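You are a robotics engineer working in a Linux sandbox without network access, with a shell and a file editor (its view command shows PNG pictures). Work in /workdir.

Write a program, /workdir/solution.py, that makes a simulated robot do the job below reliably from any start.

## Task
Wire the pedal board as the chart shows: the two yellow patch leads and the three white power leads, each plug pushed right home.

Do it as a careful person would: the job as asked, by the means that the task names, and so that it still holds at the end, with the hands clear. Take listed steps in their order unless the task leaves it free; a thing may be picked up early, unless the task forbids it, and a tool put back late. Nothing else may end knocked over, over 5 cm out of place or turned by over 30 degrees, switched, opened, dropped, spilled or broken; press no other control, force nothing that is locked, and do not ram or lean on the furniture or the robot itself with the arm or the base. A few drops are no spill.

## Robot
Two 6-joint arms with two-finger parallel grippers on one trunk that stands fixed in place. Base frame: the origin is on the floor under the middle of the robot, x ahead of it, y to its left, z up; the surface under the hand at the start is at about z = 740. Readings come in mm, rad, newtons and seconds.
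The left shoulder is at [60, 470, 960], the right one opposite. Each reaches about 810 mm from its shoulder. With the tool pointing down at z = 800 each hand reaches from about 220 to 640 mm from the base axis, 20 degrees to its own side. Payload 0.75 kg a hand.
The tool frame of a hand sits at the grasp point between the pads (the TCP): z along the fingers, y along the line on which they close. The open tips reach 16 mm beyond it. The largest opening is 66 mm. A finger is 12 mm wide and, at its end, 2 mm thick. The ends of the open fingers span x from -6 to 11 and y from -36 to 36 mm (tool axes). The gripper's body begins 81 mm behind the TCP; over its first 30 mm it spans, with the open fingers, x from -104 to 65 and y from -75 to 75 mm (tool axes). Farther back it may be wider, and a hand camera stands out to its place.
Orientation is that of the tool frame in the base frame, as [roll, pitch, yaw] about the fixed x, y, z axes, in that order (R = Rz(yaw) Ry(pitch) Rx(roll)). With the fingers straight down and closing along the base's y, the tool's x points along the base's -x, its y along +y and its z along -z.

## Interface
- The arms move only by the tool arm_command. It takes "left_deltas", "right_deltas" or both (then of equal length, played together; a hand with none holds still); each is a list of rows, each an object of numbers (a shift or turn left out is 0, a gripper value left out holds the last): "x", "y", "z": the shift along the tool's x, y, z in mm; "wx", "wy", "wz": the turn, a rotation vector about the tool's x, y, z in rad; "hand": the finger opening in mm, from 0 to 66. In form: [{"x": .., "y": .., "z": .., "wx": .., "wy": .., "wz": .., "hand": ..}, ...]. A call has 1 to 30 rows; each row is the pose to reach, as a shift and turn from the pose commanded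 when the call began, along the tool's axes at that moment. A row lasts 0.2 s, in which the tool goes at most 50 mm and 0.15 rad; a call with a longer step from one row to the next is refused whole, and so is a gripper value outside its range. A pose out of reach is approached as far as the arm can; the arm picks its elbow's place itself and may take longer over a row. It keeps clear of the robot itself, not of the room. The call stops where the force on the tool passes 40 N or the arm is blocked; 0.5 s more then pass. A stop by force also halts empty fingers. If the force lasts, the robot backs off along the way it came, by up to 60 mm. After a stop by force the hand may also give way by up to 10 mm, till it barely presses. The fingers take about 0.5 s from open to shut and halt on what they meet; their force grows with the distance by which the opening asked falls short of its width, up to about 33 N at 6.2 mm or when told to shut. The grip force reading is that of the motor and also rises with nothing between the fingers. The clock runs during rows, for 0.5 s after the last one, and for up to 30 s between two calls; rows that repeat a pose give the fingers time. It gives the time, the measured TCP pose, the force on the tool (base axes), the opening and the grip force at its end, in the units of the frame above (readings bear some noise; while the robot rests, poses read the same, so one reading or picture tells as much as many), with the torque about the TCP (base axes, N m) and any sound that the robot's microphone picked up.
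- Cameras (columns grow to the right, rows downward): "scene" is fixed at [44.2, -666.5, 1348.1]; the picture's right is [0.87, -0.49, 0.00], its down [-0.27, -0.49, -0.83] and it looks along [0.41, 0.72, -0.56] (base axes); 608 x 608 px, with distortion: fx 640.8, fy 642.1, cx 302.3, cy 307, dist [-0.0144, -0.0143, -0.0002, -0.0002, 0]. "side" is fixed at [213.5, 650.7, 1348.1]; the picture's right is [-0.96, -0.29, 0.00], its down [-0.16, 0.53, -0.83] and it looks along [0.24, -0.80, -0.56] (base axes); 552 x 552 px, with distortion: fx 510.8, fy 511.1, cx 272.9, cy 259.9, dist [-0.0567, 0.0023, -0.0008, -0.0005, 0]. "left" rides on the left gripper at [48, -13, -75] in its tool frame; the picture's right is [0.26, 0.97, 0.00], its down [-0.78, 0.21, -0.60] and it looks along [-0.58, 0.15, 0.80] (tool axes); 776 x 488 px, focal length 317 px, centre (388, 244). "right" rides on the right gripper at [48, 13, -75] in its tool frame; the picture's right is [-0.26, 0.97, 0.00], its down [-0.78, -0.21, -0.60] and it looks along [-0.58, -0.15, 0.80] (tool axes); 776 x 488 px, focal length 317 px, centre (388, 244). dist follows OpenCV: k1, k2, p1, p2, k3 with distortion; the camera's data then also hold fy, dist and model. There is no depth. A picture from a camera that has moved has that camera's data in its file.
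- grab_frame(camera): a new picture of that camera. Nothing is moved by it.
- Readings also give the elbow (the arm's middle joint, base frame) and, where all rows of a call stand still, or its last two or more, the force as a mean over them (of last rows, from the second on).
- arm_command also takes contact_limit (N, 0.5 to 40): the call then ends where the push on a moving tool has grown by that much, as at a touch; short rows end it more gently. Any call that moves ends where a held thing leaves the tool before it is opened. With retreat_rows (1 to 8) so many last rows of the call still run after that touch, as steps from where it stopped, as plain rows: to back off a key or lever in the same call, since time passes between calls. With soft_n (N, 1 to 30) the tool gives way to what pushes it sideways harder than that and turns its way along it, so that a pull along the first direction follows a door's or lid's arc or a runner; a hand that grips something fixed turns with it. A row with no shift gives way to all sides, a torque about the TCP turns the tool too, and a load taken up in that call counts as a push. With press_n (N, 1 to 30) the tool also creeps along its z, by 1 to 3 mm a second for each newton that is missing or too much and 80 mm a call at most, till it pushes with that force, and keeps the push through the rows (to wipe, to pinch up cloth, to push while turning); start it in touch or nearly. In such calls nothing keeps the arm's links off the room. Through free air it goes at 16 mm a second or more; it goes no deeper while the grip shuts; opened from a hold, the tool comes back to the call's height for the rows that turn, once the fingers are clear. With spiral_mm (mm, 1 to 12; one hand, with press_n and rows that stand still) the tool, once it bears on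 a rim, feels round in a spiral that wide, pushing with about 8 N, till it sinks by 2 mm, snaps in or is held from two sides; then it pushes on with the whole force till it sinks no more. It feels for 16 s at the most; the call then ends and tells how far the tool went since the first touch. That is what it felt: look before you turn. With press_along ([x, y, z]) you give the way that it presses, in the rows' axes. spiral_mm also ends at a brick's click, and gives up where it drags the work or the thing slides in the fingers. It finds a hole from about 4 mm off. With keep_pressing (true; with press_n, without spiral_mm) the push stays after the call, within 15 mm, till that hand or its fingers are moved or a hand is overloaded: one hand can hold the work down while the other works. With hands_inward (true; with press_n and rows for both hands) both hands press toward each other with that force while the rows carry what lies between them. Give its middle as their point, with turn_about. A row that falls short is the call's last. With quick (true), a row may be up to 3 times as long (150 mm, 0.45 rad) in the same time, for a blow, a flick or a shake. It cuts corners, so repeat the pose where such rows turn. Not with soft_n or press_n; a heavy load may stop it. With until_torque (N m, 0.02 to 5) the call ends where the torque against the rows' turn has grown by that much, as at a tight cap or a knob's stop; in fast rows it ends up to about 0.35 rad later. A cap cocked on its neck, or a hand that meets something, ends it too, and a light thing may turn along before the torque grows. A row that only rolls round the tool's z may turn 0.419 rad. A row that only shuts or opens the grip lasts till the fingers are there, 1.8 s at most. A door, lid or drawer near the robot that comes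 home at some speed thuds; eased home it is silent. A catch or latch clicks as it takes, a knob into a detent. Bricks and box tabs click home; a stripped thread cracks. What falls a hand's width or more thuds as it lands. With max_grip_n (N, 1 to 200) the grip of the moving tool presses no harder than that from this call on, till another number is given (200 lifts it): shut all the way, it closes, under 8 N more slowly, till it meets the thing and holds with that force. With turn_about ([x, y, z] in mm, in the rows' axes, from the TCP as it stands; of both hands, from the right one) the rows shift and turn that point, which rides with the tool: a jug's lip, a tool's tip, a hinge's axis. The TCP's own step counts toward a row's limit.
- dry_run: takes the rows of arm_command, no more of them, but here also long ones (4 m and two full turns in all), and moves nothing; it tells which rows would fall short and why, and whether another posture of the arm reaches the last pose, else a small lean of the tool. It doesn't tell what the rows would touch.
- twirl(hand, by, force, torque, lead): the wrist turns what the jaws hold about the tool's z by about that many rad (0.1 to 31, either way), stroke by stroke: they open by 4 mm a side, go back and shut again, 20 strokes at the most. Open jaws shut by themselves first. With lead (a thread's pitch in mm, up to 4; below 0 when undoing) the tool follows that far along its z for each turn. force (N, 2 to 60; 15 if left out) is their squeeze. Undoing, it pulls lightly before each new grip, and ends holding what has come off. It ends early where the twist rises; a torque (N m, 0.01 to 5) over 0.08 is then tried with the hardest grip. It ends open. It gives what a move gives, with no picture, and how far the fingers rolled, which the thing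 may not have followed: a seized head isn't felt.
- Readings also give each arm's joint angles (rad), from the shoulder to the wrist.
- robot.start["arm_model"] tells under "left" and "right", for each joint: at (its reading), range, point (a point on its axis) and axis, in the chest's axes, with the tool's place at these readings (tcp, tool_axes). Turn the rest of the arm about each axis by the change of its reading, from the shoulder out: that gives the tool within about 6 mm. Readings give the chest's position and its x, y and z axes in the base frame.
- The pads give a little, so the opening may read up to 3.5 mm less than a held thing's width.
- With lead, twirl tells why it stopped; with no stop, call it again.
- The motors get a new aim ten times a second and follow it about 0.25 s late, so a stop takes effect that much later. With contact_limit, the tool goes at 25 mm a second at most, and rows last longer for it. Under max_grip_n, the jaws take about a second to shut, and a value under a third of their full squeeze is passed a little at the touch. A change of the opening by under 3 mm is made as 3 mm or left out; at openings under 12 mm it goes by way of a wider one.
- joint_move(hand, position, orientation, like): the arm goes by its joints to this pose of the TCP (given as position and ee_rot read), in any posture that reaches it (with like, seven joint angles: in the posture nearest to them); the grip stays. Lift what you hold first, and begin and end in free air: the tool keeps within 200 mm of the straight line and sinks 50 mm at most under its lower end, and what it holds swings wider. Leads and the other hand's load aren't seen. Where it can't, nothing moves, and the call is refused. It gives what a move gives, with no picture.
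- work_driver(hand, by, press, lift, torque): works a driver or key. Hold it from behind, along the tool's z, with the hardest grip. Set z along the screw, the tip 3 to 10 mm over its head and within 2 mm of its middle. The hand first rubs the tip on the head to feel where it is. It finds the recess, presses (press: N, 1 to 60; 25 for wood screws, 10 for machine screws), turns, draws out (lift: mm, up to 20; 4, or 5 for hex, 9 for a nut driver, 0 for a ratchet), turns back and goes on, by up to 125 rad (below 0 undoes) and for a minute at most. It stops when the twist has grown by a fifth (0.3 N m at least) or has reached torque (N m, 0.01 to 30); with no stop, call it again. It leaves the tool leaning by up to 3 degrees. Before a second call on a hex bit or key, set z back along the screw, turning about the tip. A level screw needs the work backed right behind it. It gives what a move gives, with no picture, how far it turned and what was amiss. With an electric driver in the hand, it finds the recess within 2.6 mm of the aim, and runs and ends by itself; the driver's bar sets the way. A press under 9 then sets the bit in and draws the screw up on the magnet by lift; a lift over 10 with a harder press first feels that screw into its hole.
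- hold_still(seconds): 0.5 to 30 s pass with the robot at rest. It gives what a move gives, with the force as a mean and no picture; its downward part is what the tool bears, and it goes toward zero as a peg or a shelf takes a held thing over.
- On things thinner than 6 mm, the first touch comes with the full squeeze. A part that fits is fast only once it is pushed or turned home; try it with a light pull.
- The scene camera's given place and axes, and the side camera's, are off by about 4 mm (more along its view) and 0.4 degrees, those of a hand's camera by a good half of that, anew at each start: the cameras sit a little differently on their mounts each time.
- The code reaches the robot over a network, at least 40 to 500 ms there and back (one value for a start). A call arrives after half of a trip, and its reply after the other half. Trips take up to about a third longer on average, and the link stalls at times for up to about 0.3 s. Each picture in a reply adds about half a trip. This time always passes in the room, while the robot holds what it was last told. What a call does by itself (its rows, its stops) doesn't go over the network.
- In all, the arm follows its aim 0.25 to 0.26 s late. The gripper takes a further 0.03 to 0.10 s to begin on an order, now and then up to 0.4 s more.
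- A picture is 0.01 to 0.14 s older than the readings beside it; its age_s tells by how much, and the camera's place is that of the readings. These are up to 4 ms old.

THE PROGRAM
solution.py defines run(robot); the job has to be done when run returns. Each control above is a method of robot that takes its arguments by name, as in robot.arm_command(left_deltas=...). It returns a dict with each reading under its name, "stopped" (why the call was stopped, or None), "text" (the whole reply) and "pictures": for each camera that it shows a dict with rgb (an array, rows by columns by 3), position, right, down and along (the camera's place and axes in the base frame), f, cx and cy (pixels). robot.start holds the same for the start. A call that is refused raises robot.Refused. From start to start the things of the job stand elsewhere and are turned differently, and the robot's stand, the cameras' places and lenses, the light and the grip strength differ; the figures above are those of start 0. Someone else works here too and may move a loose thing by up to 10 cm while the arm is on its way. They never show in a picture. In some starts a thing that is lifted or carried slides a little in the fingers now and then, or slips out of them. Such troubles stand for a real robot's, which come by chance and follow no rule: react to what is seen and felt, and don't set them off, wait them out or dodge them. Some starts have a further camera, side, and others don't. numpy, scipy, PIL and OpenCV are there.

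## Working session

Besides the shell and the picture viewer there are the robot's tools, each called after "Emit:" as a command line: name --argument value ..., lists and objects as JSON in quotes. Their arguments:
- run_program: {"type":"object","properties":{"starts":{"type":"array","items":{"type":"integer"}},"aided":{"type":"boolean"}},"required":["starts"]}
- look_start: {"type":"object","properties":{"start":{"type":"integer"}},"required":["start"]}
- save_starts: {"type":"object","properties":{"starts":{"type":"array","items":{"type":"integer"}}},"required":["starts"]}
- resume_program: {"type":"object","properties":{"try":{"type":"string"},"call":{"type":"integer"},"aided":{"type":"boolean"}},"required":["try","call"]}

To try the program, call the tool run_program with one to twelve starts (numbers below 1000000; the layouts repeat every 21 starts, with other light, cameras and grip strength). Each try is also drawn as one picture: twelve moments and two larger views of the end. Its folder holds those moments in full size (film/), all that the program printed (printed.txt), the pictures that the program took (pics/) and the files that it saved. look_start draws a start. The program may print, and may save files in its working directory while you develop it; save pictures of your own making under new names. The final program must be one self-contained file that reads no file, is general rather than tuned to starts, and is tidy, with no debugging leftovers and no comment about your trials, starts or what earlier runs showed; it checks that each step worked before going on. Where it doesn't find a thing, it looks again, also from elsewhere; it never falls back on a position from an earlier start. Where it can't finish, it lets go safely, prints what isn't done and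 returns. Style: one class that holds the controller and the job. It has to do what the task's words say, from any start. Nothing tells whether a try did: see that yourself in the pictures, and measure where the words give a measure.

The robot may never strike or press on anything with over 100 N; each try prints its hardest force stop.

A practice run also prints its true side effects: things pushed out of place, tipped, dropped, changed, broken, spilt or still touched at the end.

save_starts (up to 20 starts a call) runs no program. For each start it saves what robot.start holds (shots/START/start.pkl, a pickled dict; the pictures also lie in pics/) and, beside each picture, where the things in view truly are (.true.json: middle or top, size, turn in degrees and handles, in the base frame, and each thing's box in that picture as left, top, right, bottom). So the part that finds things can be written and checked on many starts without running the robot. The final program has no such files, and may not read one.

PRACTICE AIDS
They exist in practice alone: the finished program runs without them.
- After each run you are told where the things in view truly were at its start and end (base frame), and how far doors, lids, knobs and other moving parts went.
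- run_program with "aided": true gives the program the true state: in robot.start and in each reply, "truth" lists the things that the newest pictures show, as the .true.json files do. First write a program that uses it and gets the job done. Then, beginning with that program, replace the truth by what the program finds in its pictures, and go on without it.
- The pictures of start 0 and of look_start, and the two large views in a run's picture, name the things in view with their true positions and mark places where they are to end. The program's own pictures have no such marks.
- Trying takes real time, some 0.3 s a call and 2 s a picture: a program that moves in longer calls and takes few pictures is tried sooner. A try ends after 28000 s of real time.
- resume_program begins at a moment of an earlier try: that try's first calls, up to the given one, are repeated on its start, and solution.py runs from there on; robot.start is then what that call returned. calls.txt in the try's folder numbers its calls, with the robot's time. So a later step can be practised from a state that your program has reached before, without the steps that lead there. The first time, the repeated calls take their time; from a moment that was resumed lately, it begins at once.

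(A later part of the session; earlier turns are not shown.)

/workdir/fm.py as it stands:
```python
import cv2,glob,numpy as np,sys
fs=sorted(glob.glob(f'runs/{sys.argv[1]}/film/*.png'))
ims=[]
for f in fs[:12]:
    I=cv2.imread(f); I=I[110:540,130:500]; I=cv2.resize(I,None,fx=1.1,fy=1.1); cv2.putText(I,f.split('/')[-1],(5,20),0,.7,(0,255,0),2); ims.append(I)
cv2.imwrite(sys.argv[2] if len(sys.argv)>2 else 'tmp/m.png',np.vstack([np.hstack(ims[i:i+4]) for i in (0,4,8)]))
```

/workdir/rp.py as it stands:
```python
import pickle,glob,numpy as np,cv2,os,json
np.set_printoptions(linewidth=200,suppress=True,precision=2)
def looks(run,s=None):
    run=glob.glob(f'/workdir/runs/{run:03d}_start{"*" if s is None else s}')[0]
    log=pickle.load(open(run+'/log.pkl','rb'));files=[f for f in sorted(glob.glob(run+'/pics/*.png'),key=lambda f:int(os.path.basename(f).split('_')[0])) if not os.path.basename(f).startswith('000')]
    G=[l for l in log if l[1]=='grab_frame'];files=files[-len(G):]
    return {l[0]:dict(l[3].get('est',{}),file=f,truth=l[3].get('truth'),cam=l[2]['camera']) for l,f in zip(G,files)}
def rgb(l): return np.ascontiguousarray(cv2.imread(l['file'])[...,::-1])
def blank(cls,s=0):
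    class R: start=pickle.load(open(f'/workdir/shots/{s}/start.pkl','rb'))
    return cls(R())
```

```bash
cd /workdir; sed -n 900,1333p job.py
```

```text
    # ---------------------------------------------------------------- finding the work

    def prepare(self):
        """Calibrate both cameras on the fingers and on the board."""
        for hand, arm in self.arms.items():
            for x, y in ((None, None), (380, 130), (340, 230), (330, 60), (420, 200)):
                if x is not None and not arm.sighted:
                    self.travel(hand, inv(self.board()) @ self.posed([x, y * SIDE[hand], 990], 0), 150)
                if not arm.sighted:
                    rgb = self.look(hand)
                    self.fit_fingers(hand, rgb)
                    self.find_board(hand, rgb)
            if not arm.sighted:
                raise Setback('the pedal board was not found')

    def overlook(self, x, y):
        """Look down on this place of the table and measure the seated plugs; gives the camera and its pictures."""
        hand = HANDS[int((self.board() @ [x, y, 0, 1])[1] < 0)]
        self.travel(hand, self.reachable(hand, self.posed([x, y, 140], 0)), 100, 66)
        rgb = self.look(hand, 6)
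        camera, images = self.camera(hand), {kind: self.plug_colour(rgb, kind) for kind in WIRING}
        for plug in self.plugs:
            near = self.arms[hand].fixed and abs(SOCKETS[plug.socket] - camera[1, 3]) < 130
            if near and (plug.seated or plug.slack >= LOST):
                self.see_seated(camera, images[plug.kind], plug)
        return camera, images

    def survey(self, x, y, kinds):
        """The loose plugs of these kinds that can be seen from over this place."""
        camera, images = self.overlook(x, y)
        return [plug for kind in kinds for plug in self.find_plugs(camera, images[kind], kind)]

    def clutter(self, plug):
        """Look down on a loose plug; gives the points of other leads near it, along and across it.

        The pin shines down its middle, so a lead over it is told by being bright across its whole width."""
        x, y = self.plug_middle(plug.pose)[:2]
        camera, images = self.overlook(min(x - 40, -100), y)
        pose, share = self.fit_plug(camera, images[plug.kind], plug.kind, plug.pose, [5, 5, .3, .1, .01], (10, 6, 3, 2))
        if share < SEEN:
            plug.slack = 30
            raise Setback('the plug is not where it was')
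        plug.pose, way, points = pose, self.heading(pose[3]), []
        along, aside = np.meshgrid(np.arange(-85, 86), np.arange(-50, 51))
        pin = (abs(aside) < 6) & (along > -3) & (along < TIP[plug.kind] + 5)
        shiny = pin | (abs(aside) < RADIUS[plug.kind] - 2) & (along > -BODY[plug.kind]) & (along < 0)
        width = np.interp(along, [-85, -SLEEVE_END, -32, -29], [31, 5, 6, RADIUS[plug.kind] + 2.5])
        own = pin | (abs(aside) < width) & (along < 5)
        for kind, image in images.items():
            view = self.rectify(image, camera, pose[:3], way, np.cross(EZ, way), along.shape[::-1], 1.)
            view = cv2.morphologyEx(view, cv2.MORPH_TOPHAT, np.ones((25, 25), np.uint8))
            view /= np.median([other.score for other in self.plugs if other.kind == kind])
            bright = cv2.morphologyEx(np.uint8(view > .35), cv2.MORPH_OPEN, np.ones((3, 3), np.uint8)) > 0
            bright &= ~(own if kind == plug.kind else shiny)
            cover = pin & (along > 2) & (along < TIP[plug.kind] - 3) & (view > .6)
            if cover[abs(aside[:, 0]) < 4].any(1).all():
                bright |= cover
            points.append(np.stack([along, aside], -1)[bright])
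        overhead = [(x, other.pose[1]) for other in self.plugs if other.seated for x in np.arange(-50, 0, .3)]
        overhead = (np.reshape(overhead, (-1, 2)) - pose[:2]) @ rot(pose[3] * EZ)[:2, :2]
        return np.r_[self.bridged(np.vstack(points)), overhead]

    @staticmethod
    def bridged(points):
        """These points near a plug, and the piece of lead across its body that joins those on its two sides."""
        left, right = points[points[:, 1] > 0], points[points[:, 1] < 0]
        apart = cdist(left, right)
        if not apart.size or apart.min() > 34:
            return points
        first, last = np.unravel_index(apart.argmin(), apart.shape)
        bridge = np.linspace(left[first], right[last], int(4 * apart.min()))
        return np.r_[points, bridge[bridge[:, 0] < 0]]

    def find_leads(self):
        found = []
        for k, (x, y) in enumerate(VIEWS):
            found = self.distinct(found + self.survey(x, y, WIRING))
            leads, mismatches = zip(*(self.pair(kind, found) for kind in WIRING))
            if k >= 3 and max(mismatches) < 15:
                break
        if None in leads:
            raise Setback('not all plugs were found')
        for kind, some in zip(WIRING, leads):
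            self.assign(kind, some)

    def locate(self):
        """Find the loose plugs that may have moved, and tell which is which."""
        def weakness(old, new):
            if new is None or new.kind != old.kind:
                return 9 if new is None else 99
            weak = 25 * (max(0, .88 - new.share) + max(0, .65 - new.score / old.score))
            weak += max(0, abs(new.pose[1]) - max(300, abs(old.pose[1]) + 10)) / 15
            return weak if weak < 4.5 and norm(new.pose[:2] - old.partner.pose[:2]) < 420 + old.partner.slack else 99

        def cost(old, new):
            if new is None:
                return weakness(old, new)
            way = norm(old.pose[:2] - new.pose[:2]) + 20 * norm(self.heading(old.pose[3]) - self.heading(new.pose[3]))
            return np.log1p((way / old.slack) ** 2) + weakness(old, new)

        known, found, visited = self.loose(), [], [(0, 1e3)]
        doubtful, matched = [plug for plug in known if plug.slack > STILL], known
        while doubtful and len(visited) < 12:
            plug = min(doubtful, key=lambda plug: norm(plug.pose[:2] - visited[-1]))
            x, y = self.plug_middle(plug.pose)[:2] + np.random.uniform(-10, 10, 2)
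            views = [(min(x - 40, -100), y)] + sorted(VIEWS, key=lambda v: abs(v[1] - y) + abs(v[0] - x + 40) / 2)
            visited.append(next((view for view in views if cdist([view], visited).min() > 35), views[0]))
            found = self.distinct(found + self.survey(*visited[-1], {plug.kind for plug in known}))
            known = self.loose()
            options = found + [None] * len(known)
            costs = np.reshape([cost(a, b) for a in known for b in options], (len(known), len(options)))
            matched = [options[i] for i in linear_sum_assignment(costs)[1]]
            stirred = [new or old for old, new in zip(known, matched)
                       if old.slack > STILL or new and norm(new.pose[:2] - old.pose[:2]) > 15]
            doubtful = [old for old, new in zip(known, matched) if weakness(old, new) > .7 * len(visited) and
                        any(other.kind == old.kind and norm(old.pose[:2] - other.pose[:2]) < 110 + old.slack
                            for other in stirred)]
        for old, new in zip(known, matched):
            if new is not None:
                old.pose, old.slack = new.pose, STILL

    def doubt_seats(self):
        for plug in self.plugs:
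            plug.gap = None

    def inspect(self):
        """Look at the seated plugs whose depth is unknown; once none is loose, at all of them afresh."""
        seated = [plug for plug in self.plugs if plug.seated]
        if not self.loose():
            self.doubt_seats()
        for x, aside in ((-110, 20), (-150, -20), (-150, 60), (-80, -50)):
            for plug in sorted(seated, key=lambda plug: plug.pose[1]):
                if plug.gap is None:
                    self.survey(x, plug.pose[1] + aside, [])

    # ---------------------------------------------------------------- handling a plug

    def held(self, hand):
        return self.tool(hand) @ self.arms[hand].hold

    def check_grip(self, hand, kind):
        if abs(self.reading[hand + '_grip_width'] - (2 * RADIUS[kind] - 1.7)) > 1.2:
            raise Setback('the fingers do not hold the plug alone')

    def see_hold(self, hand, kind, rgb):
        """Measure how the plug sits between the fingers."""
        arm = self.arms[hand]
        self.check_grip(hand, kind)
        upright = self.posed([0, 0, 0], arm.tilt)
        plug = upright @ arm.hold
        guess = np.array([plug[0, 3], 0, plug[2, 3], 0, np.arcsin(plug[2, 0])])
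        pose, share = self.fit_plug(upright @ self.mount(hand), self.plug_colour(rgb, kind), kind, guess,
                                    [3, .3, 3, .006, .1], (12, 8, 4, 2))
        slid = self.plug_middle(pose) + 13 * EX + self.grasp_pose(kind, np.zeros(5), arm.tilt)[:3, 3]
        if share < .35 or abs(pose[4]) > .3 or abs(slid[0]) > 8 or slid[2] < -3.5:
            raise Setback('the plug sits badly in the fingers')
        arm.hold = inv(upright) @ self.plug_frame(pose)

    def pinch(self, hand, plug, tilt, roll=0., ahead=0., leeway=7.):
        """Close the fingers round a plug that lies on the table or sits in its socket; gives their height on it.

        They come down from straight above or, to reach under a seated plug, along their own length."""
        kind, arm, level = plug.kind, self.arms[hand], TABLE + RADIUS[plug.kind]
        arm.tilt, arm.roll = tilt, roll
        slant = np.tan(tilt) * self.overhung(plug)
        above = self.grasp_pose(kind, plug.pose, tilt, 55, roll, min(ahead, 0) - 55 * slant)
        self.travel(hand, above, 70, 2 * RADIUS[kind] + 8)
        for up in (20, 6):
            rgb = self.look(hand)
            pose, share = self.fit_plug(self.camera(hand), self.plug_colour(rgb, kind), kind, plug.pose,
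                                        [3, 3, 1.5, .1, .05], (12, 12, 6, 3, 2))
            if share < SEEN:
                raise Setback('the plug is not where it was')
            plug.pose = pose if self.plug_middle(pose)[2] > level + 2.5 else np.r_[pose[:2], level, pose[3], 0]
            strains = [min(50, self.strain(hand, self.grasp_pose(kind, plug.pose, t, 0, roll, ahead))) for t in TILTS]
            arm.tilt = TILTS[np.argmin(strains + 20 * abs(TILTS - tilt))]
            self.go(hand, self.grasp_pose(kind, plug.pose, arm.tilt, up, roll, ahead - up * slant), stride=12)
        up = -.5 if plug.pose[2] == level else -2.5
        if self.settle(hand, self.grasp_pose(kind, plug.pose, arm.tilt, up, roll, ahead), [2.5, 2, 1.5], 3)[2] > leeway:
            raise Setback('something is in the way of the fingers')
        if not self.grip(hand, 0, 3):
            raise Setback('the fingers caught on something')
        return up

    def pick(self, hand, plug, tilt, roll=0.):
        """Take hold of a plug by its body, noting a place on the table where it could be put back."""
        arm, kind = self.arms[hand], plug.kind
        up = self.pinch(hand, plug, tilt, roll, leeway=7 if plug.seated or plug.fails > 2 else 3.5)
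        self.check_grip(hand, kind)
        arm.plug, arm.hold = plug, inv(self.grasp_pose(kind, np.zeros(5), arm.tilt, up))
        arm.source = np.r_[min(plug.pose[0], -TIP[kind] - 30), plug.pose[1], TABLE + RADIUS[kind], plug.pose[3], 0]

    def slide_out(self, plug, points):
        """Draw a plug along the table, out from under or beside the leads that lie at these points."""
        plug.slides += 1
        ahead, pose, strains = self.way_out(plug, points)
        hand, tilt = self.cheapest(strains)
        self.stir(plug, pose)
        self.pinch(hand, plug, tilt, ahead=ahead)
        if self.reading[hand + '_grip_width'] > 2 * RADIUS[plug.kind]:
            raise Setback('the fingers do not hold the plug alone')
        self.go(hand, shifted(self.tool(hand), *(pose - plug.pose)[:2], 1), stride=8)
        plug.pose = pose
        self.release(hand)

    def draw_back(self, hand, way, up=0.):
        """Pull the held plug back along its own length."""
        self.go(hand, shifted(self.tool(hand), *(up * EZ - way * self.held(hand)[:3, 0])), stride=12)

    def lay(self, hand, plug, pose):
        """Put the held plug down on the table."""
        arm = self.arms[hand]
        goal, arm.roll = self.grasp_pose(plug.kind, pose, arm.tilt, 1.5), 0.
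        level = min(45, goal[2, 3] + norm(goal[:2, 3] - self.tool(hand)[:2, 3]))
        self.travel(hand, shifted(goal, z=10), level, stride=20)
        self.go(hand, goal, stride=6)
        plug.pose = pose
        self.release(hand)

    def release(self, hand):
        arm = self.arms[hand]
        arm.plug = arm.hold = None
        self.grip(hand, min(66, max(20, self.reading[hand + '_grip_width'] + 9)))
        here = self.tool(hand)
        self.go(hand, shifted(here, *rot(arm.roll * EX)[:, 2] * max(0, 60 - here[2, 3])), stride=20)

    def push(self, hand, plug, force):
        """Push along the plug, harder whenever it stops, until it snaps home; False if it does not enter.

        A long pin wedges if the hand drifts, so while it slides in it is kept on the line where it entered."""
        kind, self.snapped, here = plug.kind, False, self.held(hand)
        mouth, gap = None, -here[0, 3]
        for _ in range(26):
            before, sliding = gap, 13 < gap < TIP[kind] - 6
            if mouth is None or not sliding:
                mouth = here[:3, 3] + gap * here[:3, 0]
                mouth[0] = 0
            self.press(hand, mouth, force, 3. if sliding else 1.5 * (gap < TIP[kind] - 3))
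            here = self.held(hand)
            gap = -here[0, 3]
            if self.snapped:
                self.press(hand, mouth, min(force, 18), 1.)
            if self.snapped or gap < -2.5 or force >= PROBE[kind] and gap > TIP[kind] - 3:
                break
            if before - gap < (2 if force < 25 else .7) or force < 10:
                force += 3
                if force > (16 if gap > 14 else 31 if TIP[kind] - 6 > gap > 1 else 22):
                    break
        self.press(hand, mouth, 0)
        if force > 20:
            self.doubt_board(4)
        return self.snapped or gap < TIP[kind] - 3

    def make_fast(self, hand, plug):
        """Unless it has snapped in, see how the held plug sits and push again; False if it is not well inside."""
        gap = 0
        for _ in range(3):
            if self.snapped:
                return True
            self.doubt_board(1.5)
            self.see_hold(hand, plug.kind, self.look(hand))
            gap = FLUSH[plug.kind] - self.held(hand)[0, 3]
            if gap > TIP[plug.kind] - 3 or not self.push(hand, plug, 13):
                return False
            if gap < 1.5:
                break
        return self.snapped or gap < TIP[plug.kind] / 2

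    def tip_at(self, hand, x, y=0., z=0.):
        """Tool pose that brings the tip of the held plug to this place before its socket."""
        arm = self.arms[hand]
        return frame(rot(arm.roll * EX), [x - TIP[arm.plug.kind], SOCKETS[arm.plug.socket] + y, z]) @ inv(arm.hold)

    def approach(self, hand, plug):
        """Carry the held plug before its socket and check on it and on the board, if need be from higher up."""
        arm = self.arms[hand]
        arm.roll = self.best_roll(hand, plug, arm.tilt)
        for height, expected in ((30, 3), (75, 5)):
            self.travel(hand, self.tip_at(hand, -15, 0, height), 45, stride=20)
            self.see_hold(hand, plug.kind, self.look(hand, expected))
            if arm.fixed or arm.matches > 1:
                break

    def insert(self, hand, plug):
        """Aim the held plug at its socket and push it home."""
        for y, z in AIMS:
            self.go(hand, self.tip_at(hand, -12, y, z), self.tip_at(hand, -9, y, z), stride=10)
            self.see_hold(hand, plug.kind, self.look(hand))
            self.go(hand, self.tip_at(hand, -5, y, z), stride=5, insist=True)
            if norm(self.settle(hand, self.tip_at(hand, -2, y, z), [3, 1.5, 1.5], 5)[1:]) > 4:
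                raise Setback('the plug is held back')
            self.go(hand, self.tip_at(hand, .5, y, z), stride=5)
            if self.push(hand, plug, 4) and self.make_fast(hand, plug):
                return
            self.draw_back(hand, self.held(hand)[0, 3] + TIP[plug.kind] + 5)
        raise Setback('the plug does not go into its socket')

    def best_roll(self, hand, plug, tilt):
        return ROLLS[self.seat_costs(hand, plug.kind, plug.socket, tilt).argmin()]

    def leave_seated(self, hand, plug, firm):
        plug.seated, plug.firm, plug.pose, plug.slack = True, firm, self.home(plug), STILL
        plug.gap = 0. if self.snapped else None
        self.release(hand)

    def stir(self, plug, target):
        """Note which loose plugs may move as this one is taken to the target."""
        swept = np.vstack([self.course(plug.kind, plug.pose + (target - plug.pose) * [t, t, 0, 0, 0], plug.partner.pose)
                           for t in (0, .5, 1)])
        for other in self.loose():
            if cdist(swept, self.course(other.kind, other.pose, other.partner.pose)).min() < 25:
                other.slack = max(other.slack, 15)
        plug.slack, plug.partner.slack = 30, 50

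    def wire(self, plug, stage):
        """Take the plug to this place on the table, or else to its socket, or to a place from where an arm can."""
        if plug.slack > STILL:
            raise Setback('the plug is not to be seen')
        points = self.clutter(plug)
        grasps, sockets = self.grasp_costs(plug.kind, plug.pose), self.socket_costs(plug.kind, plug.socket)
        hemmed = self.in_the_way(plug.kind, points, 0) + self.over_pin(plug.kind, points) > 7
        if hemmed and plug.slides < 3 or np.isinf(grasps.min()):
            return self.slide_out(plug, points)
        plug.slides = 0
        costs = grasps + (sockets if stage is None else self.grasp_costs(plug.kind, stage) + CARRYING)
        if stage is None and costs.min() > sockets.min() + RELAY:
            spot, carry = self.staging(plug, grasps, sockets)
            if spot is not None:
                stage, costs = spot, carry
        hand, tilt = self.cheapest(costs)
        self.stir(plug, self.home(plug) if stage is None else stage)
        self.pick(hand, plug, tilt)
        self.draw_back(hand, TIP[plug.kind] + 3, 5)
        if stage is not None:
            return self.lay(hand, plug, stage)
        if not plug.partner.seated:
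            plug.partner.pose = self.trailed(plug.partner, plug.partner.pose, plug.pose)
        self.approach(hand, plug)
        self.insert(hand, plug)
        self.leave_seated(hand, plug, self.snapped)

    def reseat(self, plug):
        """Take hold of a plug that stands out of its socket and push it home."""
        hand, tilt = self.cheapest(self.socket_costs(plug.kind, plug.socket))
        plug.pose = self.home(plug) - [plug.gap or 0, 0, 0, 0, 0]
        try:
            self.pick(hand, plug, tilt, self.best_roll(hand, plug, tilt))
        except Setback:
            if plug.gap is None:
                self.lose(plug, self.home(plug))
            plug.gap = None
            raise
        plug.seated = self.snapped = False
        if not self.make_fast(hand, plug):
            self.draw_back(hand, self.held(hand)[0, 3] + TIP[plug.kind] + 5)
            self.insert(hand, plug)
        plug.allowed = 1.5
        self.leave_seated(hand, plug, True)

    @staticmethod
    def lose(plug, place):
        """Note that a plug was last seen at this place and has to be looked for."""
        plug.seated, plug.firm, plug.slack = False, False, LOST
        plug.pose = np.r_[min(-50, place[0]), place[1], TABLE + RADIUS[plug.kind], 0, 0]

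    def put_down(self, hand):
        """Put the held plug back, or every other time on a free place, unless it is gone or well inside its socket."""
        arm = self.arms[hand]
        plug, arm.plug, place = arm.plug, None, self.held(hand)[:3, 3]
        self.lose(plug, place)
        if self.reading[hand + '_grip_width'] > 5 and norm(place - self.home(plug)[:3]) > .55 * TIP[plug.kind]:
            self.draw_back(hand, max(0, place[0] + TIP[plug.kind] + 25))
            grasps = np.full((len(HANDS), len(TILTS)), np.inf)
            grasps[HANDS.index(hand), TILTS == arm.tilt] = 0
            spot = None if plug.fails % 2 else self.staging(plug, grasps, self.socket_costs(plug.kind, plug.socket))[0]
            self.lay(hand, plug, arm.source if spot is None else spot)

    def recover(self):
        """Put down whatever is held and lift the hands."""
        for hand, arm in self.arms.items():
            if arm.plug is not None:
                self.put_down(hand)
            if arm.hold is not None or self.tool(hand)[2, 3] < 45:
                self.release(hand)
            for _ in range(2):
                if not arm.anchored:
                    self.anchor(hand)

    def undone(self):
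        return [plug for plug in self.plugs
                if not (plug.seated and plug.firm) or plug.gap is None or plug.gap > plug.allowed]

    def advance(self):
        """Do the next step of the job; False when nothing is left to do."""
        self.recover()
        if not self.plugs:
            self.prepare()
            self.find_leads()
        self.locate()
        self.inspect()
        if not self.undone():
            return False
        out = [plug for plug in self.undone() if plug.seated and (plug.turns < 4 or not self.loose())]
        plug, stage = (min(out, key=lambda plug: plug.turns), None) if out else self.next_move()
        plug.turns, plug.fails = plug.turns + 1, plug.fails + 1
        if plug.seated:
            self.reseat(plug)
        else:
            self.wire(plug, stage)
        plug.fails -= 1
        return True

    def attempt(self, step, *arguments):
        """Carry out a step; None if it met with a setback."""
        try:
            return step(*arguments)
        except (Setback, self.robot.Refused, np.linalg.LinAlgError) as why:
            print('Setback:', why)
            return None

    def run(self):
        """Work until every plug has been seen home, then clear the hands and tell what is left undone."""
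        for _ in range(STEPS):
            if self.attempt(self.advance) is False:
                break
        for _ in range(2):
            self.attempt(self.recover)
            for hand in sorted(HANDS, key=lambda hand: SIDE[hand] * self.read_pose(hand)[1, 3]):
                self.attempt(self.park, hand, 170, 1030)
        if not self.plugs:
            print('Not done: the board or its leads were not found.')
        for plug in self.undone():
            print(f'Not done: the {plug.kind} plug of {plug.socket} is not known to be home.')
```

```bash
cd /workdir; cat dev.py; python3 fm.py 033_start221 tmp/a.png
```

```text
# ======================= development harness =======================
import pickle, time, os, traceback, sys, builtins
np.set_printoptions(linewidth=200, suppress=True, precision=1)
LOG = open('log.txt', 'w')
def print(*a): builtins.print(*a, file=LOG, flush=True)
f = lambda v, n=1: '[' + ' '.join(f'{x:.{n}f}' for x in v) + ']'
class Proxy:
    def __init__(self, robot):
        self.r = robot; self.start = robot.start; self.Refused = robot.Refused; self.log = []; self.n = 0; self.top = 0
    def __getattr__(self, name):
        def call(**kw):
            out = getattr(self.r, name)(**kw); self.n += 1
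            self.log.append((self.n, name, kw if name != 'arm_command' else list(kw), {k: v for k, v in out.items() if k not in ('pictures', 'text')}))
            if out.get('stopped'): print('! STOP', self.n, out['stopped'])
            for l in out.get('text', '').split('\n'):
                if (not l.startswith(('left', 'right', 'chest', 't:', 'taken', 'stop', 'stops')) or 'reach' in l or ' hand' in l) and 'stops so far' not in l and l.strip() != 'heard: snap' and l.strip(): print('! TEXT', self.n, l[:200])
            return out
        return call
class Dev(PedalBoardWirer):
    def look(self, hand, *a, **k):
        before = self.tool(hand); B = PedalBoardWirer.look
        try: self.rgb = B(self, hand, *a, **k)
        finally:
            d = twist(before, self.tool(hand))
            print(f'    look {self.robot.n} {hand} m={self.arms[hand].matches} tcp', f(self.tool(hand)[:3, 3]), 'corr', f(d[:3]), f(d[3:] * 1000, 0), 'board', f(self.state[:3]), round(self.state[3] * 1000, 1))
            self.robot.log[-1][3]['est'] = dict(hand=hand, camera=self.camera(hand), tool=self.tool(hand), state=self.state.copy(), mount=self.mount(hand), width=self.reading[hand + '_grip_width'], board=self.board(), tilt=self.arms[hand].tilt)
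        return self.rgb
    def find_board(self, hand, rgb):
        ok = super().find_board(hand, rgb); print('  find_board', self.robot.n, hand, ok, f(self.state[:3]), round(self.state[3] * 1000, 1)); return ok
    def fit_fingers(self, hand, rgb):
        share = super().fit_fingers(hand, rgb); print('  fingers', hand, round(share, 2), f(self.state[MOUNT[hand]][:3]), f(self.state[MOUNT[hand]][3:] * 1000)); return share
    def fit_plug(self, camera, image, kind, guess, spread, reaches, *a, **k):
        out = super().fit_plug(camera, image, kind, guess, spread, reaches, *a, **k); pose, share = out[:2]
        if reaches[0] > 8:
            uv, n = self.plug_outline(camera, kind, pose[:3], self.heading(pose[3], pose[4]))
            c = np.int32(np.clip(uv.mean(0), [110, 110], [665, 377]))
            I = cv2.resize(self.rgb[c[1] - 110:c[1] + 110, c[0] - 110:c[0] + 110, ::-1], None, fx=2, fy=2, interpolation=cv2.INTER_CUBIC)
            for u in (uv - c + 110.5) * 2 - .5: cv2.circle(I, np.int32(u * 16), 18, (0, 0, 255), -1, cv2.LINE_AA, 4)
            I = np.ascontiguousarray(I[::-1, ::-1]); cv2.putText(I, f'{self.robot.n} {share:.2f}', (5, 25), 0, .9, (0, 255, 0), 2)
            cv2.imwrite(f'fit{self.robot.n:03d}.jpg', I)
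            print('     fit', kind, f(pose[:3]), f(np.degrees(pose[3:])), round(share, 2))
        return out
    def survey(self, *a):
        P = super().survey(*a); print('     seen', *[f'{p.kind[0]}{f([p.pose[0], p.pose[1], np.degrees(p.pose[3])], 0)}{p.share:.2f}/{p.score:.0f}' for p in self.distinct(P)], '| gaps', *[f'{p.kind[0]}{SOCKETS[p.socket]:.0f}:{p.gap:.1f}' for p in self.plugs if p.seated and p.gap is not None]); return P
    def find_leads(self):
        super().find_leads()
        for p in self.plugs: print('  plan', p.kind, f([p.pose[0], p.pose[1], np.degrees(p.pose[3])], 0), p.socket, SOCKETS[p.socket])
    def wire(self, plug, stage):
        self.cur = plug; print(f'WIRE {self.robot.n} {plug.socket} {SOCKETS[plug.socket]} real {time.time() - T0:.0f}' + (' SHIFT' if stage is not None else ''))
        return super().wire(plug, stage)
    def attempt(self, step, *a):
        def inner():
            try: return step(*a)
            except (Setback, self.robot.Refused) as e:
                print('! SETBACK', self.robot.n, [fr.name for fr in traceback.extract_tb(e.__traceback__)][1:][-5:]); raise
        return super().attempt(inner)
    def next_move(self):
        self.save(str(self.robot.n)); print('  loose', *[f'{p.kind[0]}{f([p.pose[0], p.pose[1], np.degrees(p.pose[3])], 0)}>{SOCKETS[p.socket]:.0f}' + '?' * int(p.slack > STILL) for p in self.loose()])
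        out = super().next_move(); t, c = self.forecast([p.pose for p in self.plugs]); i = [p is out[0] for p in self.plugs].index(True); print(f'  forecast {t.min():.2f} now {c[i]:.2f}'); return out
    def inspect(self):
        if not self.loose(): self.save(str(self.robot.n))
        n = self.robot.n; super().inspect()
        if self.robot.n > n: print('INSPECT', self.robot.n, *[f'{p.kind[0]}{SOCKETS[p.socket]:.0f}:{p.gap if p.gap is None else round(p.gap, 1)}' for p in self.plugs])
    def reseat(self, plug):
        self.cur = plug; print(f'RESEAT {self.robot.n} {plug.socket} {plug.gap}')
        return super().reseat(plug)
    def go(self, hand, *goals, **k):
        arm = self.arms[hand]; q0 = arm.q; super().go(hand, *goals, **k)
        self.robot.log[-1][3]['go'] = dict(hand=hand, q0=q0, q=arm.q, command=arm.command, aim=self.inverse(hand, arm.command, arm.q)[0], miss=twist(goals[-1], self.tool(hand)), lag=arm.lag.copy(), tool=self.tool(hand))
    def pick(self, hand, plug, tilt, *a):
        print(f' PICK {self.robot.n} {hand} tilt {np.degrees(tilt):.0f} at', f([plug.pose[0], plug.pose[1], np.degrees(plug.pose[3])], 0))
        try: super().pick(hand, plug, tilt, *a)
        finally: self.show(hand, f'   picked {self.tool(hand)[2, 3] - self.grasp_pose(plug.kind, plug.pose, self.arms[hand].tilt)[2, 3]:.1f} pitch {np.degrees(plug.pose[4]):.0f} tilt {np.degrees(self.arms[hand].tilt):.0f}')
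    def clutter(self, plug):
        pts = super().clutter(plug); n = self.in_the_way(plug.kind, pts, 0) + self.over_pin(plug.kind, pts); print("  clutter", self.robot.n, n, "pin", self.over_pin(plug.kind, pts))
        if n:
            hand = self.robot.log[-1][2]['camera']; way = self.heading(plug.pose[3])
            V = self.rectify(self.rgb, self.camera(hand), plug.pose[:3], way, np.cross(EZ, way), (342, 202), 2.)[..., ::-1].copy()
            for a, b in np.int32(pts[(abs(pts) < [85, 50]).all(1)]): V[2 * (b + 50), 2 * (a + 85)] = (0, 0, 255)
            ahead, pose, _ = self.way_out(plug, pts); s = (pose - plug.pose)[:3] @ rot(plug.pose[3] * EZ); p = np.array([2 * (ahead - 15 + 85), 100])
            if n > 7: cv2.arrowedLine(V, p, np.int32(p + 2 * s[:2]), (0, 255, 0), 2)
            cv2.putText(V, f'{self.robot.n} n{n}', (2, 14), 0, .5, (0, 255, 0), 1); cv2.imwrite(f'clut{self.robot.n:03d}.jpg', V)
        return pts
    def slide_out(self, plug, points):
        ahead, pose, _ = self.way_out(plug, points); print(f'! SLIDE {self.robot.n} {plug.socket} site {ahead} by', f((pose - plug.pose)[:2], 0)); return super().slide_out(plug, points)
    def lay(self, hand, plug, pose, *a):
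        print(f' LAY {self.robot.n}', f(pose)); super().lay(hand, plug, pose, *a)
    def push(self, hand, plug, *a, **k):
        self.show(hand, '      at  ', True); n = self.robot.n
        ok = super().push(hand, plug, *a, **k); self.show(hand, f' PUSH {ok} snap {self.snapped} n {self.robot.n - n} max {self.peak_force} roll {np.degrees(self.arms[hand].roll):.0f} q {f(self.arms[hand].q, 2)}', True); self.peak_force = 0; return ok
    def make_fast(self, hand, plug):
        ok = super().make_fast(hand, plug)
        if not self.snapped: print(f' FAST {self.robot.n} {ok}')
        return ok
    peak_force = 0
    def press(self, hand, kind, force, *a, **k):
        self.peak_force = max(self.peak_force, force)
        try: super().press(hand, kind, force, *a, **k)
        finally: self.show(hand, f'      F {force:2.0f}' + ' SNAP' * self.snapped, True)
    def save(self, name):
        d = {k: v for k, v in self.__dict__.items() if k not in ('robot', 'rgb', 'landmarks')}
        d['reading'] = {k: v for k, v in d['reading'].items() if k != 'pictures'}
        pickle.dump(d, open(f'ck_{name}.pkl', 'wb'))
    @classmethod
    def load(cls, robot, run, n):
        j = cls.__new__(cls); j.__dict__.update(pickle.load(open(f'/workdir/runs/{run}/ck_{n}.pkl', 'rb'))); j.robot = robot; robot.n = n
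        j.landmarks = j.draw_landmarks()
        return j
    def show(self, hand, tag='', tip=False):
        r = self.reading; arm = self.arms[hand]
        P = self.held(hand) @ frame(place=[TIP[self.cur.kind], 0, 0]) if tip else self.tool(hand)
        print(tag, self.robot.n, f(P[:3, 3] - ([0, SOCKETS[self.cur.socket], 0] if tip else 0)), f(np.degrees([P[1, 0], P[2, 0]])) if tip else '', 'F', f(self.board()[:3, :3].T @ r[hand + '_contact_force']), 'w', r[hand + '_grip_width'], r[hand + '_grasp_force'])
def run(robot):
    global T0
    p = Proxy(robot); T0 = time.time()
    try: experiment(p)
    except Exception: print(traceback.format_exc())
    pickle.dump(p.log, open('log.pkl', 'wb')); print('END real', round(time.time() - T0), 'calls', p.n)
def experiment(robot):
    Dev(robot).run()
```

View /workdir/tmp/a.png

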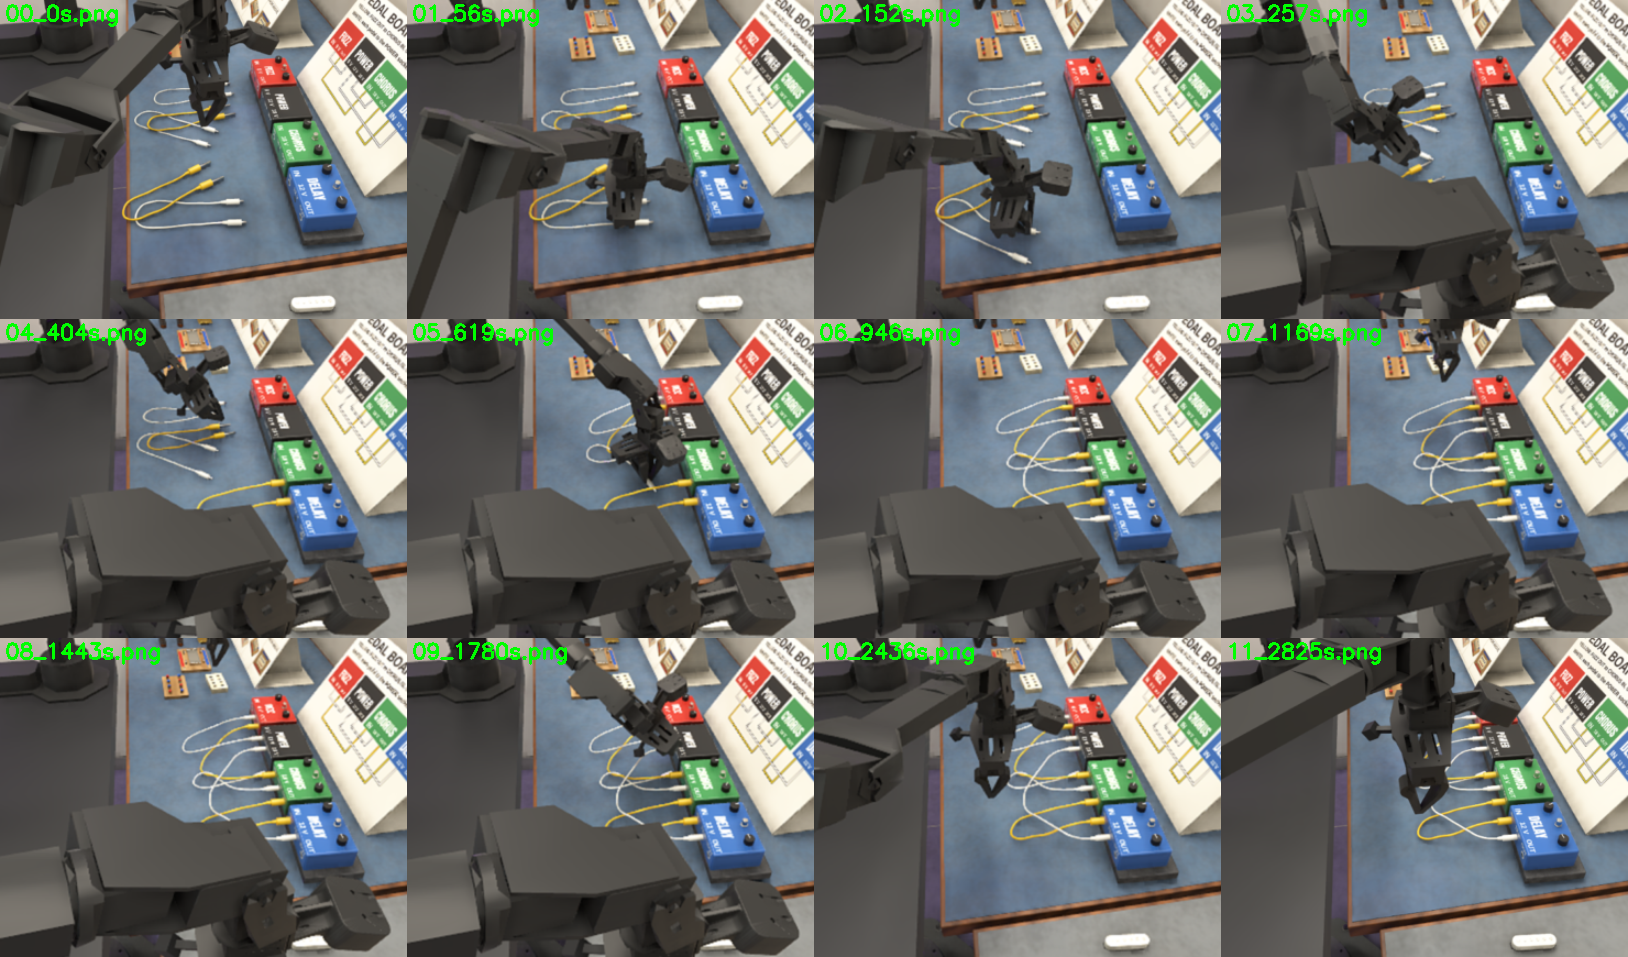

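```bash
cd /workdir; grep -n "^WIRE\|  loose\|seen \|plan " runs/033_start221/log.txt | cut -c1-260 | head -90
```

```text
8:     seen y[-91 102 11]1.00/167 y[-100 136 10]1.00/158 w[-61 190 6]0.98/146 w[-66 238 6]0.95/149 w[-120 51 333]0.98/137 w[-52 433 255]0.61/115 | gaps
10:     seen y[-91 101 11]1.00/166 y[-99 136 11]0.98/161 w[-120 50 332]0.95/145 w[-96 -159 356]0.95/140 w[-142 5 332]0.95/129 w[-68 237 7]0.73/168 | gaps
12:     seen y[-166 -62 28]1.00/145 y[-145 -106 24]1.00/144 y[-91 102 12]1.00/131 y[-99 136 11]1.00/130 w[-96 -159 -3]0.95/134 w[-120 50 330]1.00/121 w[-61 190 7]0.98/121 w[-100 -207 -5]0.93/118 w[-142 5 332]0.98/112 w[-65 238 7]0.98/104 | gaps
14:     seen w[-100 -207 356]0.98/185 w[-96 -159 -3]0.98/180 | gaps
15:  plan yellow [-100 136 10] FUZZ OUT 155.0
16:  plan yellow [-91 102 11] CHORUS IN -25.0
17:  plan yellow [-166 -62 28] CHORUS OUT -105.0
18:  plan yellow [-145 -106 24] DELAY IN -155.0
19:  plan white [-96 -159 -3] POWER 12 V 65.0
20:  plan white [-100 -207 356] DELAY 12 V -195.0
21:  plan white [-66 238 6] FUZZ 9 V 195.0
22:  plan white [-61 190 6] POWER 9 V 105.0
23:  plan white [-120 50 332] POWER 18 V 25.0
24:  plan white [-142 5 332] CHORUS 18 V -65.0
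26:  loose y[-100 136 10]>155 y[-91 102 11]>-25 y[-166 -62 28]>-105 y[-145 -106 24]>-155 w[-96 -159 -3]>65 w[-100 -207 356]>-195 w[-66 238 6]>195 w[-61 190 6]>105 w[-120 50 332]>25 w[-142 5 332]>-65
28:WIRE 14 DELAY 12 V FORCED
40:     seen y[-145 -106 24]1.00/153 y[-166 -62 27]1.00/142 w[-142 5 332]1.00/126 w[-82 433 276]0.89/91 w[-11 205 48]0.66/61 | gaps
42:     seen y[-145 -106 25]0.98/202 w[-96 -159 -3]1.00/182 y[-91 102 12]1.00/175 w[-120 -205 356]0.95/168 | gaps
43:  loose y[-100 136 10]>155 y[-91 102 12]>-25 y[-166 -62 27]>-105 y[-145 -106 25]>-155 w[-96 -159 -3]>65 w[-120 -205 356]>-195 w[-66 238 6]>195 w[-61 190 6]>105 w[-120 50 332]>25 w[-142 5 332]>-65
45:WIRE 32 DELAY 12 V -195.0 real 175 SHIFT
57:     seen y[-145 -106 25]1.00/156 y[-166 -62 27]1.00/151 w[-162 -278 337]0.98/142 w[-142 5 333]1.00/123 | gaps
59:     seen y[-145 -107 25]1.00/194 w[-96 -159 -3]0.98/184 w[-161 -279 337]0.95/160 | gaps
60:  loose y[-100 136 10]>155 y[-91 102 12]>-25 y[-166 -62 27]>-105 y[-145 -107 25]>-155 w[-96 -159 -3]>65 w[-161 -279 337]>-195 w[-66 238 6]>195 w[-61 190 6]>105 w[-120 50 332]>25 w[-142 5 333]>-65
62:WIRE 52 POWER 12 V 65.0 real 240 SHIFT
74:     seen y[-145 -106 22]1.00/150 w[-138 -231 337]0.95/155 y[-166 -62 28]1.00/144 w[-142 4 333]1.00/136 w[-162 -280 329]0.98/136 | gaps
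75:  loose y[-100 136 10]>155 y[-91 102 12]>-25 y[-166 -62 28]>-105 y[-145 -106 22]>-155 w[-138 -231 337]>65 w[-162 -280 329]>-195 w[-66 238 6]>195 w[-61 190 6]>105 w[-120 50 332]>25 w[-142 4 333]>-65
77:WIRE 69 CHORUS 18 V -65.0 real 301 SHIFT
89:     seen y[-99 136 8]1.00/168 y[-91 102 10]1.00/163 w[-61 190 6]0.98/144 w[-119 50 329]1.00/134 w[-65 238 7]0.66/126 w[-167 385 273]0.64/60 | gaps
91:     seen y[-166 -62 28]1.00/154 y[-145 -106 22]0.98/152 w[-162 -280 329]0.98/150 w[-143 -37 323]0.95/147 w[-119 50 328]0.98/142 w[-138 -231 337]0.98/141 w[-10 232 57]0.73/83 | gaps
92:  loose y[-99 136 8]>155 y[-91 102 10]>-25 y[-166 -62 28]>-105 y[-145 -106 22]>-155 w[-138 -231 337]>65 w[-162 -280 329]>-195 w[-66 238 6]>195 w[-61 190 6]>105 w[-119 50 328]>25 w[-143 -37 323]>-65
94:WIRE 87 POWER 9 V 105.0 real 384 SHIFT
106:     seen y[-91 102 10]1.00/170 y[-99 136 7]1.00/163 w[-105 191 11]0.98/142 w[-75 236 9]1.00/132 | gaps
107:  loose y[-99 136 7]>155 y[-91 102 10]>-25 y[-166 -62 28]>-105 y[-145 -106 22]>-155 w[-138 -231 337]>65 w[-162 -280 329]>-195 w[-75 236 9]>195 w[-105 191 11]>105 w[-119 50 328]>25 w[-143 -37 323]>-65
109:WIRE 103 CHORUS OUT -105.0 real 445
139:     seen w[-161 -281 328]0.95/165 w[-137 -232 335]0.93/166 | gaps y-105:0.0
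141:     seen w[-162 -281 328]1.00/181 y[-91 101 12]1.00/175 y[-28 -120 15]1.00/174 w[-138 -232 335]1.00/173 w[-119 49 327]0.98/154 w[-143 -38 324]0.98/153 w[-19 -434 309]0.73/110 | gaps y-105:-0.7
142:  loose y[-99 136 7]>155 y[-91 101 12]>-25 y[-28 -120 15]>-155 w[-138 -232 335]>65 w[-162 -281 328]>-195 w[-75 236 9]>195 w[-105 191 11]>105 w[-119 49 327]>25 w[-143 -38 324]>-65
144:WIRE 140 DELAY IN FORCED
156:     seen y[-29 -155 353]1.00/173 w[-161 -281 327]0.93/161 w[-137 -232 334]0.95/154 | gaps y-105:-0.6
157:  loose y[-99 136 7]>155 y[-91 101 12]>-25 y[-29 -155 353]>-155 w[-137 -232 334]>65 w[-161 -281 327]>-195 w[-75 236 9]>195 w[-105 191 11]>105 w[-119 49 327]>25 w[-143 -38 324]>-65
159:WIRE 154 DELAY IN -155.0 real 600
191:  loose y[-99 136 7]>155 y[-91 101 12]>-25 w[-137 -232 334]>65 w[-161 -281 327]>-195 w[-75 236 9]>195 w[-105 191 11]>105 w[-119 49 327]>25 w[-143 -38 324]>-65
193:WIRE 189 CHORUS IN -25.0 real 675
223:     seen y[-105 132 52]1.00/148 w[-79 -115 290]0.98/140 w[-75 236 10]0.98/139 w[-104 192 11]0.95/140 w[-39 415 6]0.61/142 | gaps y-25:0.0 y-105:-0.5 y-155:0.0
225:     seen w[-20 39 32]1.00/161 y[-105 132 52]1.00/149 w[-110 191 12]0.61/147 w[-78 411 278]0.64/98 w[-86 474 96]0.61/93 w[-15 276 238]0.68/79 | gaps y-25:-0.2 y-105:-0.5 y-155:0.0
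226:  loose y[-105 132 52]>155 w[-137 -232 334]>65 w[-161 -281 327]>-195 w[-75 236 10]>195 w[-104 192 11]>105 w[-20 39 32]>25 w[-79 -115 290]>-65
228:WIRE 226 FUZZ OUT 155.0 real 752
260:     seen w[-24 31 23]0.95/152 w[-81 -107 293]0.95/142 w[-75 236 9]0.98/126 w[-104 192 12]0.95/123 | gaps y155:0.0 y-25:-0.1 y-105:-0.5 y-155:0.0
261:  loose w[-137 -232 334]>65 w[-161 -281 327]>-195 w[-75 236 9]>195 w[-104 192 12]>105 w[-24 31 23]>25 w[-81 -107 293]>-65
263:WIRE 262 POWER 9 V 105.0 real 820
289:     seen w[-24 31 22]0.98/145 w[-76 241 30]0.98/123 w[-37 411 8]0.66/147 | gaps y155:-0.6 y-25:-0.1 y-105:-0.5 y-155:0.0 w105:0.0
290:  loose w[-137 -232 334]>65 w[-161 -281 327]>-195 w[-76 241 30]>195 w[-24 31 22]>25 w[-81 -107 293]>-65
292:WIRE 292 FUZZ 9 V 195.0 real 873
315:  loose w[-137 -232 334]>65 w[-161 -281 327]>-195 w[-24 31 22]>25 w[-81 -107 293]>-65
317:WIRE 318 CHORUS 18 V -65.0 real 916
327:     seen w[-19 29 8]1.00/160 w[-66 -77 297]0.93/131 | gaps y155:-0.6 y-25:-0.4 y-105:0.1 y-155:0.1 w195:0.0 w105:-0.2
328:  loose w[-137 -232 334]>65 w[-161 -281 327]>-195 w[-19 29 8]>25 w[-66 -77 297]>-65
330:WIRE 332 CHORUS 18 V -65.0 real 949
354:     seen | gaps y155:-0.6 y-25:-0.1 y-105:0.1 y-155:0.1 w195:0.0 w105:-0.3 w-65:0.0
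356:     seen w[-88 474 97]0.61/90 w[-86 455 96]0.64/87 | gaps y155:0.1 y-25:-0.1 y-105:0.1 y-155:0.1 w195:0.0 w105:-0.3 w-65:0.0
358:     seen w[-139 -231 334]0.98/135 | gaps y155:0.1 y-25:0.0 y-105:-0.0 y-155:0.1 w195:0.0 w105:-0.5 w-65:0.6
360:     seen | gaps y155:0.1 y-25:-0.0 y-105:0.0 y-155:0.1 w195:0.0 w105:-0.5 w-65:0.5
362:     seen w[-10 24 33]0.66/161 | gaps y155:0.3 y-25:-0.0 y-105:0.0 y-155:0.1 w195:0.1 w105:0.0 w-65:0.5
364:     seen w[-138 -232 334]0.93/149 w[-10 -381 357]0.82/144 | gaps y155:0.3 y-25:-0.0 y-105:-0.0 y-155:0.1 w195:0.1 w105:0.0 w-65:0.5
366:     seen | gaps y155:-0.1 y-25:-0.0 y-105:-0.0 y-155:0.1 w195:-0.3 w105:-0.5 w-65:0.5
368:     seen | gaps y155:-0.1 y-25:-0.0 y-105:-0.0 y-155:0.1 w195:0.1 w105:-0.5 w-65:0.5
371:     seen w[-38 411 8]0.61/111 | gaps y155:-0.1 y-25:-0.0 y-105:-0.0 y-155:0.1 w195:0.1 w105:-0.5 w-65:0.5
373:     seen w[-163 -281 328]0.98/162 w[-138 -232 335]0.95/154 w[-22 -434 300]0.64/94 | gaps y155:-0.1 y-25:-0.0 y-105:-0.5 y-155:-0.4 w195:0.1 w105:-0.5 w-65:0.4
375:     seen w[-139 -232 335]0.95/175 w[-163 -281 328]0.93/160 | gaps y155:-0.1 y-25:-0.0 y-105:-0.5 y-155:0.1 w195:0.1 w105:-0.5 w-65:0.4
376:  loose w[-139 -232 335]>65 w[-163 -281 328]>-195 w[-19 32 14]>25?
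378:WIRE 382 POWER 12 V 65.0 real 1081
402:     seen | gaps y155:-0.1 y-25:-0.1 y-105:-0.5 y-155:-0.1 w65:-0.1 w195:0.1 w105:-0.3 w-65:0.4
404:     seen w[-88 473 96]0.61/106 | gaps y155:0.2 y-25:-0.1 y-105:-0.5 y-155:-0.1 w65:-0.4 w195:0.1 w105:-0.3 w-65:0.4
406:     seen w[-171 -236 270]0.95/145 | gaps y155:0.2 y-25:0.0 y-105:0.1 y-155:-0.1 w65:-0.4 w195:0.1 w105:-0.5 w-65:0.2
408:     seen | gaps y155:0.1 y-25:0.0 y-105:0.1 y-155:-0.1 w65:-0.4 w195:0.0 w105:0.1 w-65:0.2
410:     seen | gaps y155:0.1 y-25:0.1 y-105:0.3 y-155:-0.1 w65:-0.4 w195:0.0 w105:0.1 w-65:0.6
412:     seen w[-13 -381 -2]0.84/126 | gaps y155:0.1 y-25:0.1 y-105:-0.1 y-155:0.1 w65:-0.4 w195:0.0 w105:0.1 w-65:0.6
414:     seen | gaps y155:-0.1 y-25:0.1 y-105:-0.1 y-155:0.1 w65:-0.5 w195:-0.3 w105:-0.6 w-65:0.6
416:     seen | gaps y155:0.2 y-25:0.1 y-105:-0.1 y-155:0.1 w65:-0.5 w195:0.0 w105:-0.6 w-65:0.6
419:     seen w[-41 405 277]0.64/97 | gaps y155:0.2 y-25:0.1 y-105:-0.1 y-155:0.1 w65:-0.5 w195:0.0 w105:-0.6 w-65:0.6
421:     seen w[-171 -236 270]1.00/161 w[-19 -434 309]0.68/102 | gaps y155:0.2 y-25:0.1 y-105:-0.4 y-155:-0.4 w65:-0.5 w195:0.0 w105:-0.6 w-65:0.6
423:     seen w[-171 -237 270]0.95/165 | gaps y155:0.2 y-25:0.1 y-105:-0.4 y-155:-0.0 w65:-0.5 w195:0.0 w105:-0.6 w-65:0.6
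424:  loose w[-171 -236 270]>-195 w[-19 32 14]>25?
426:WIRE 435 DELAY 12 V -195.0 real 1231
450:     seen | gaps y155:0.2 y-25:0.1 y-105:-0.4 y-155:-0.3 w65:-0.2 w-195:0.0 w195:0.0 w105:-0.2 w-65:0.6
452:     seen w[-86 455 96]0.61/95 | gaps y155:0.1 y-25:0.1 y-105:-0.4 y-155:-0.3 w65:-0.4 w-195:0.0 w195:0.0 w105:-0.3 w-65:0.6
454:     seen | gaps y155:0.1 y-25:0.1 y-105:-0.4 y-155:-0.3 w65:-0.4 w-195:0.0 w195:0.1 w105:-0.0 w-65:0.6
456:     seen | gaps y155:0.1 y-25:-0.0 y-105:-0.4 y-155:-0.3 w65:-0.4 w-195:0.0 w195:0.1 w105:-0.4 w-65:0.2
458:     seen | gaps y155:0.1 y-25:0.3 y-105:0.3 y-155:-0.3 w65:-0.4 w-195:0.0 w195:0.1 w105:-0.4 w-65:0.3
460:     seen w[-12 -382 353]0.77/129 | gaps y155:0.1 y-25:0.3 y-105:0.0 y-155:0.1 w65:-0.4 w-195:-0.2 w195:0.1 w105:-0.4 w-65:0.3
```

```bash
cd /workdir; cat lm.py; python3 lm.py 33 221 "[(221,227),(256,261),(318,328),(352,363)]"
```

```text
from rp import *
import sys
run,s=int(sys.argv[1]),int(sys.argv[2]); L=looks(run,s); ns=[n for n in L if any(a<=n<=b for a,b in eval(sys.argv[3]))][:12]
ims=[]
for n in ns:
    I=np.ascontiguousarray(cv2.resize(rgb(L[n])[::-1,::-1,::-1],None,fx=.72,fy=.72,interpolation=cv2.INTER_AREA)); cv2.putText(I,f"{n} {L[n]['cam']}",(5,20),0,.7,(0,255,0),2); ims.append(I)
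while len(ims)%3: ims.append(0*ims[0])
cv2.imwrite(sys.argv[4] if len(sys.argv)>4 else 'tmp/m.png',np.vstack([np.hstack(ims[i:i+3]) for i in range(0,len(ims),3)]))
```

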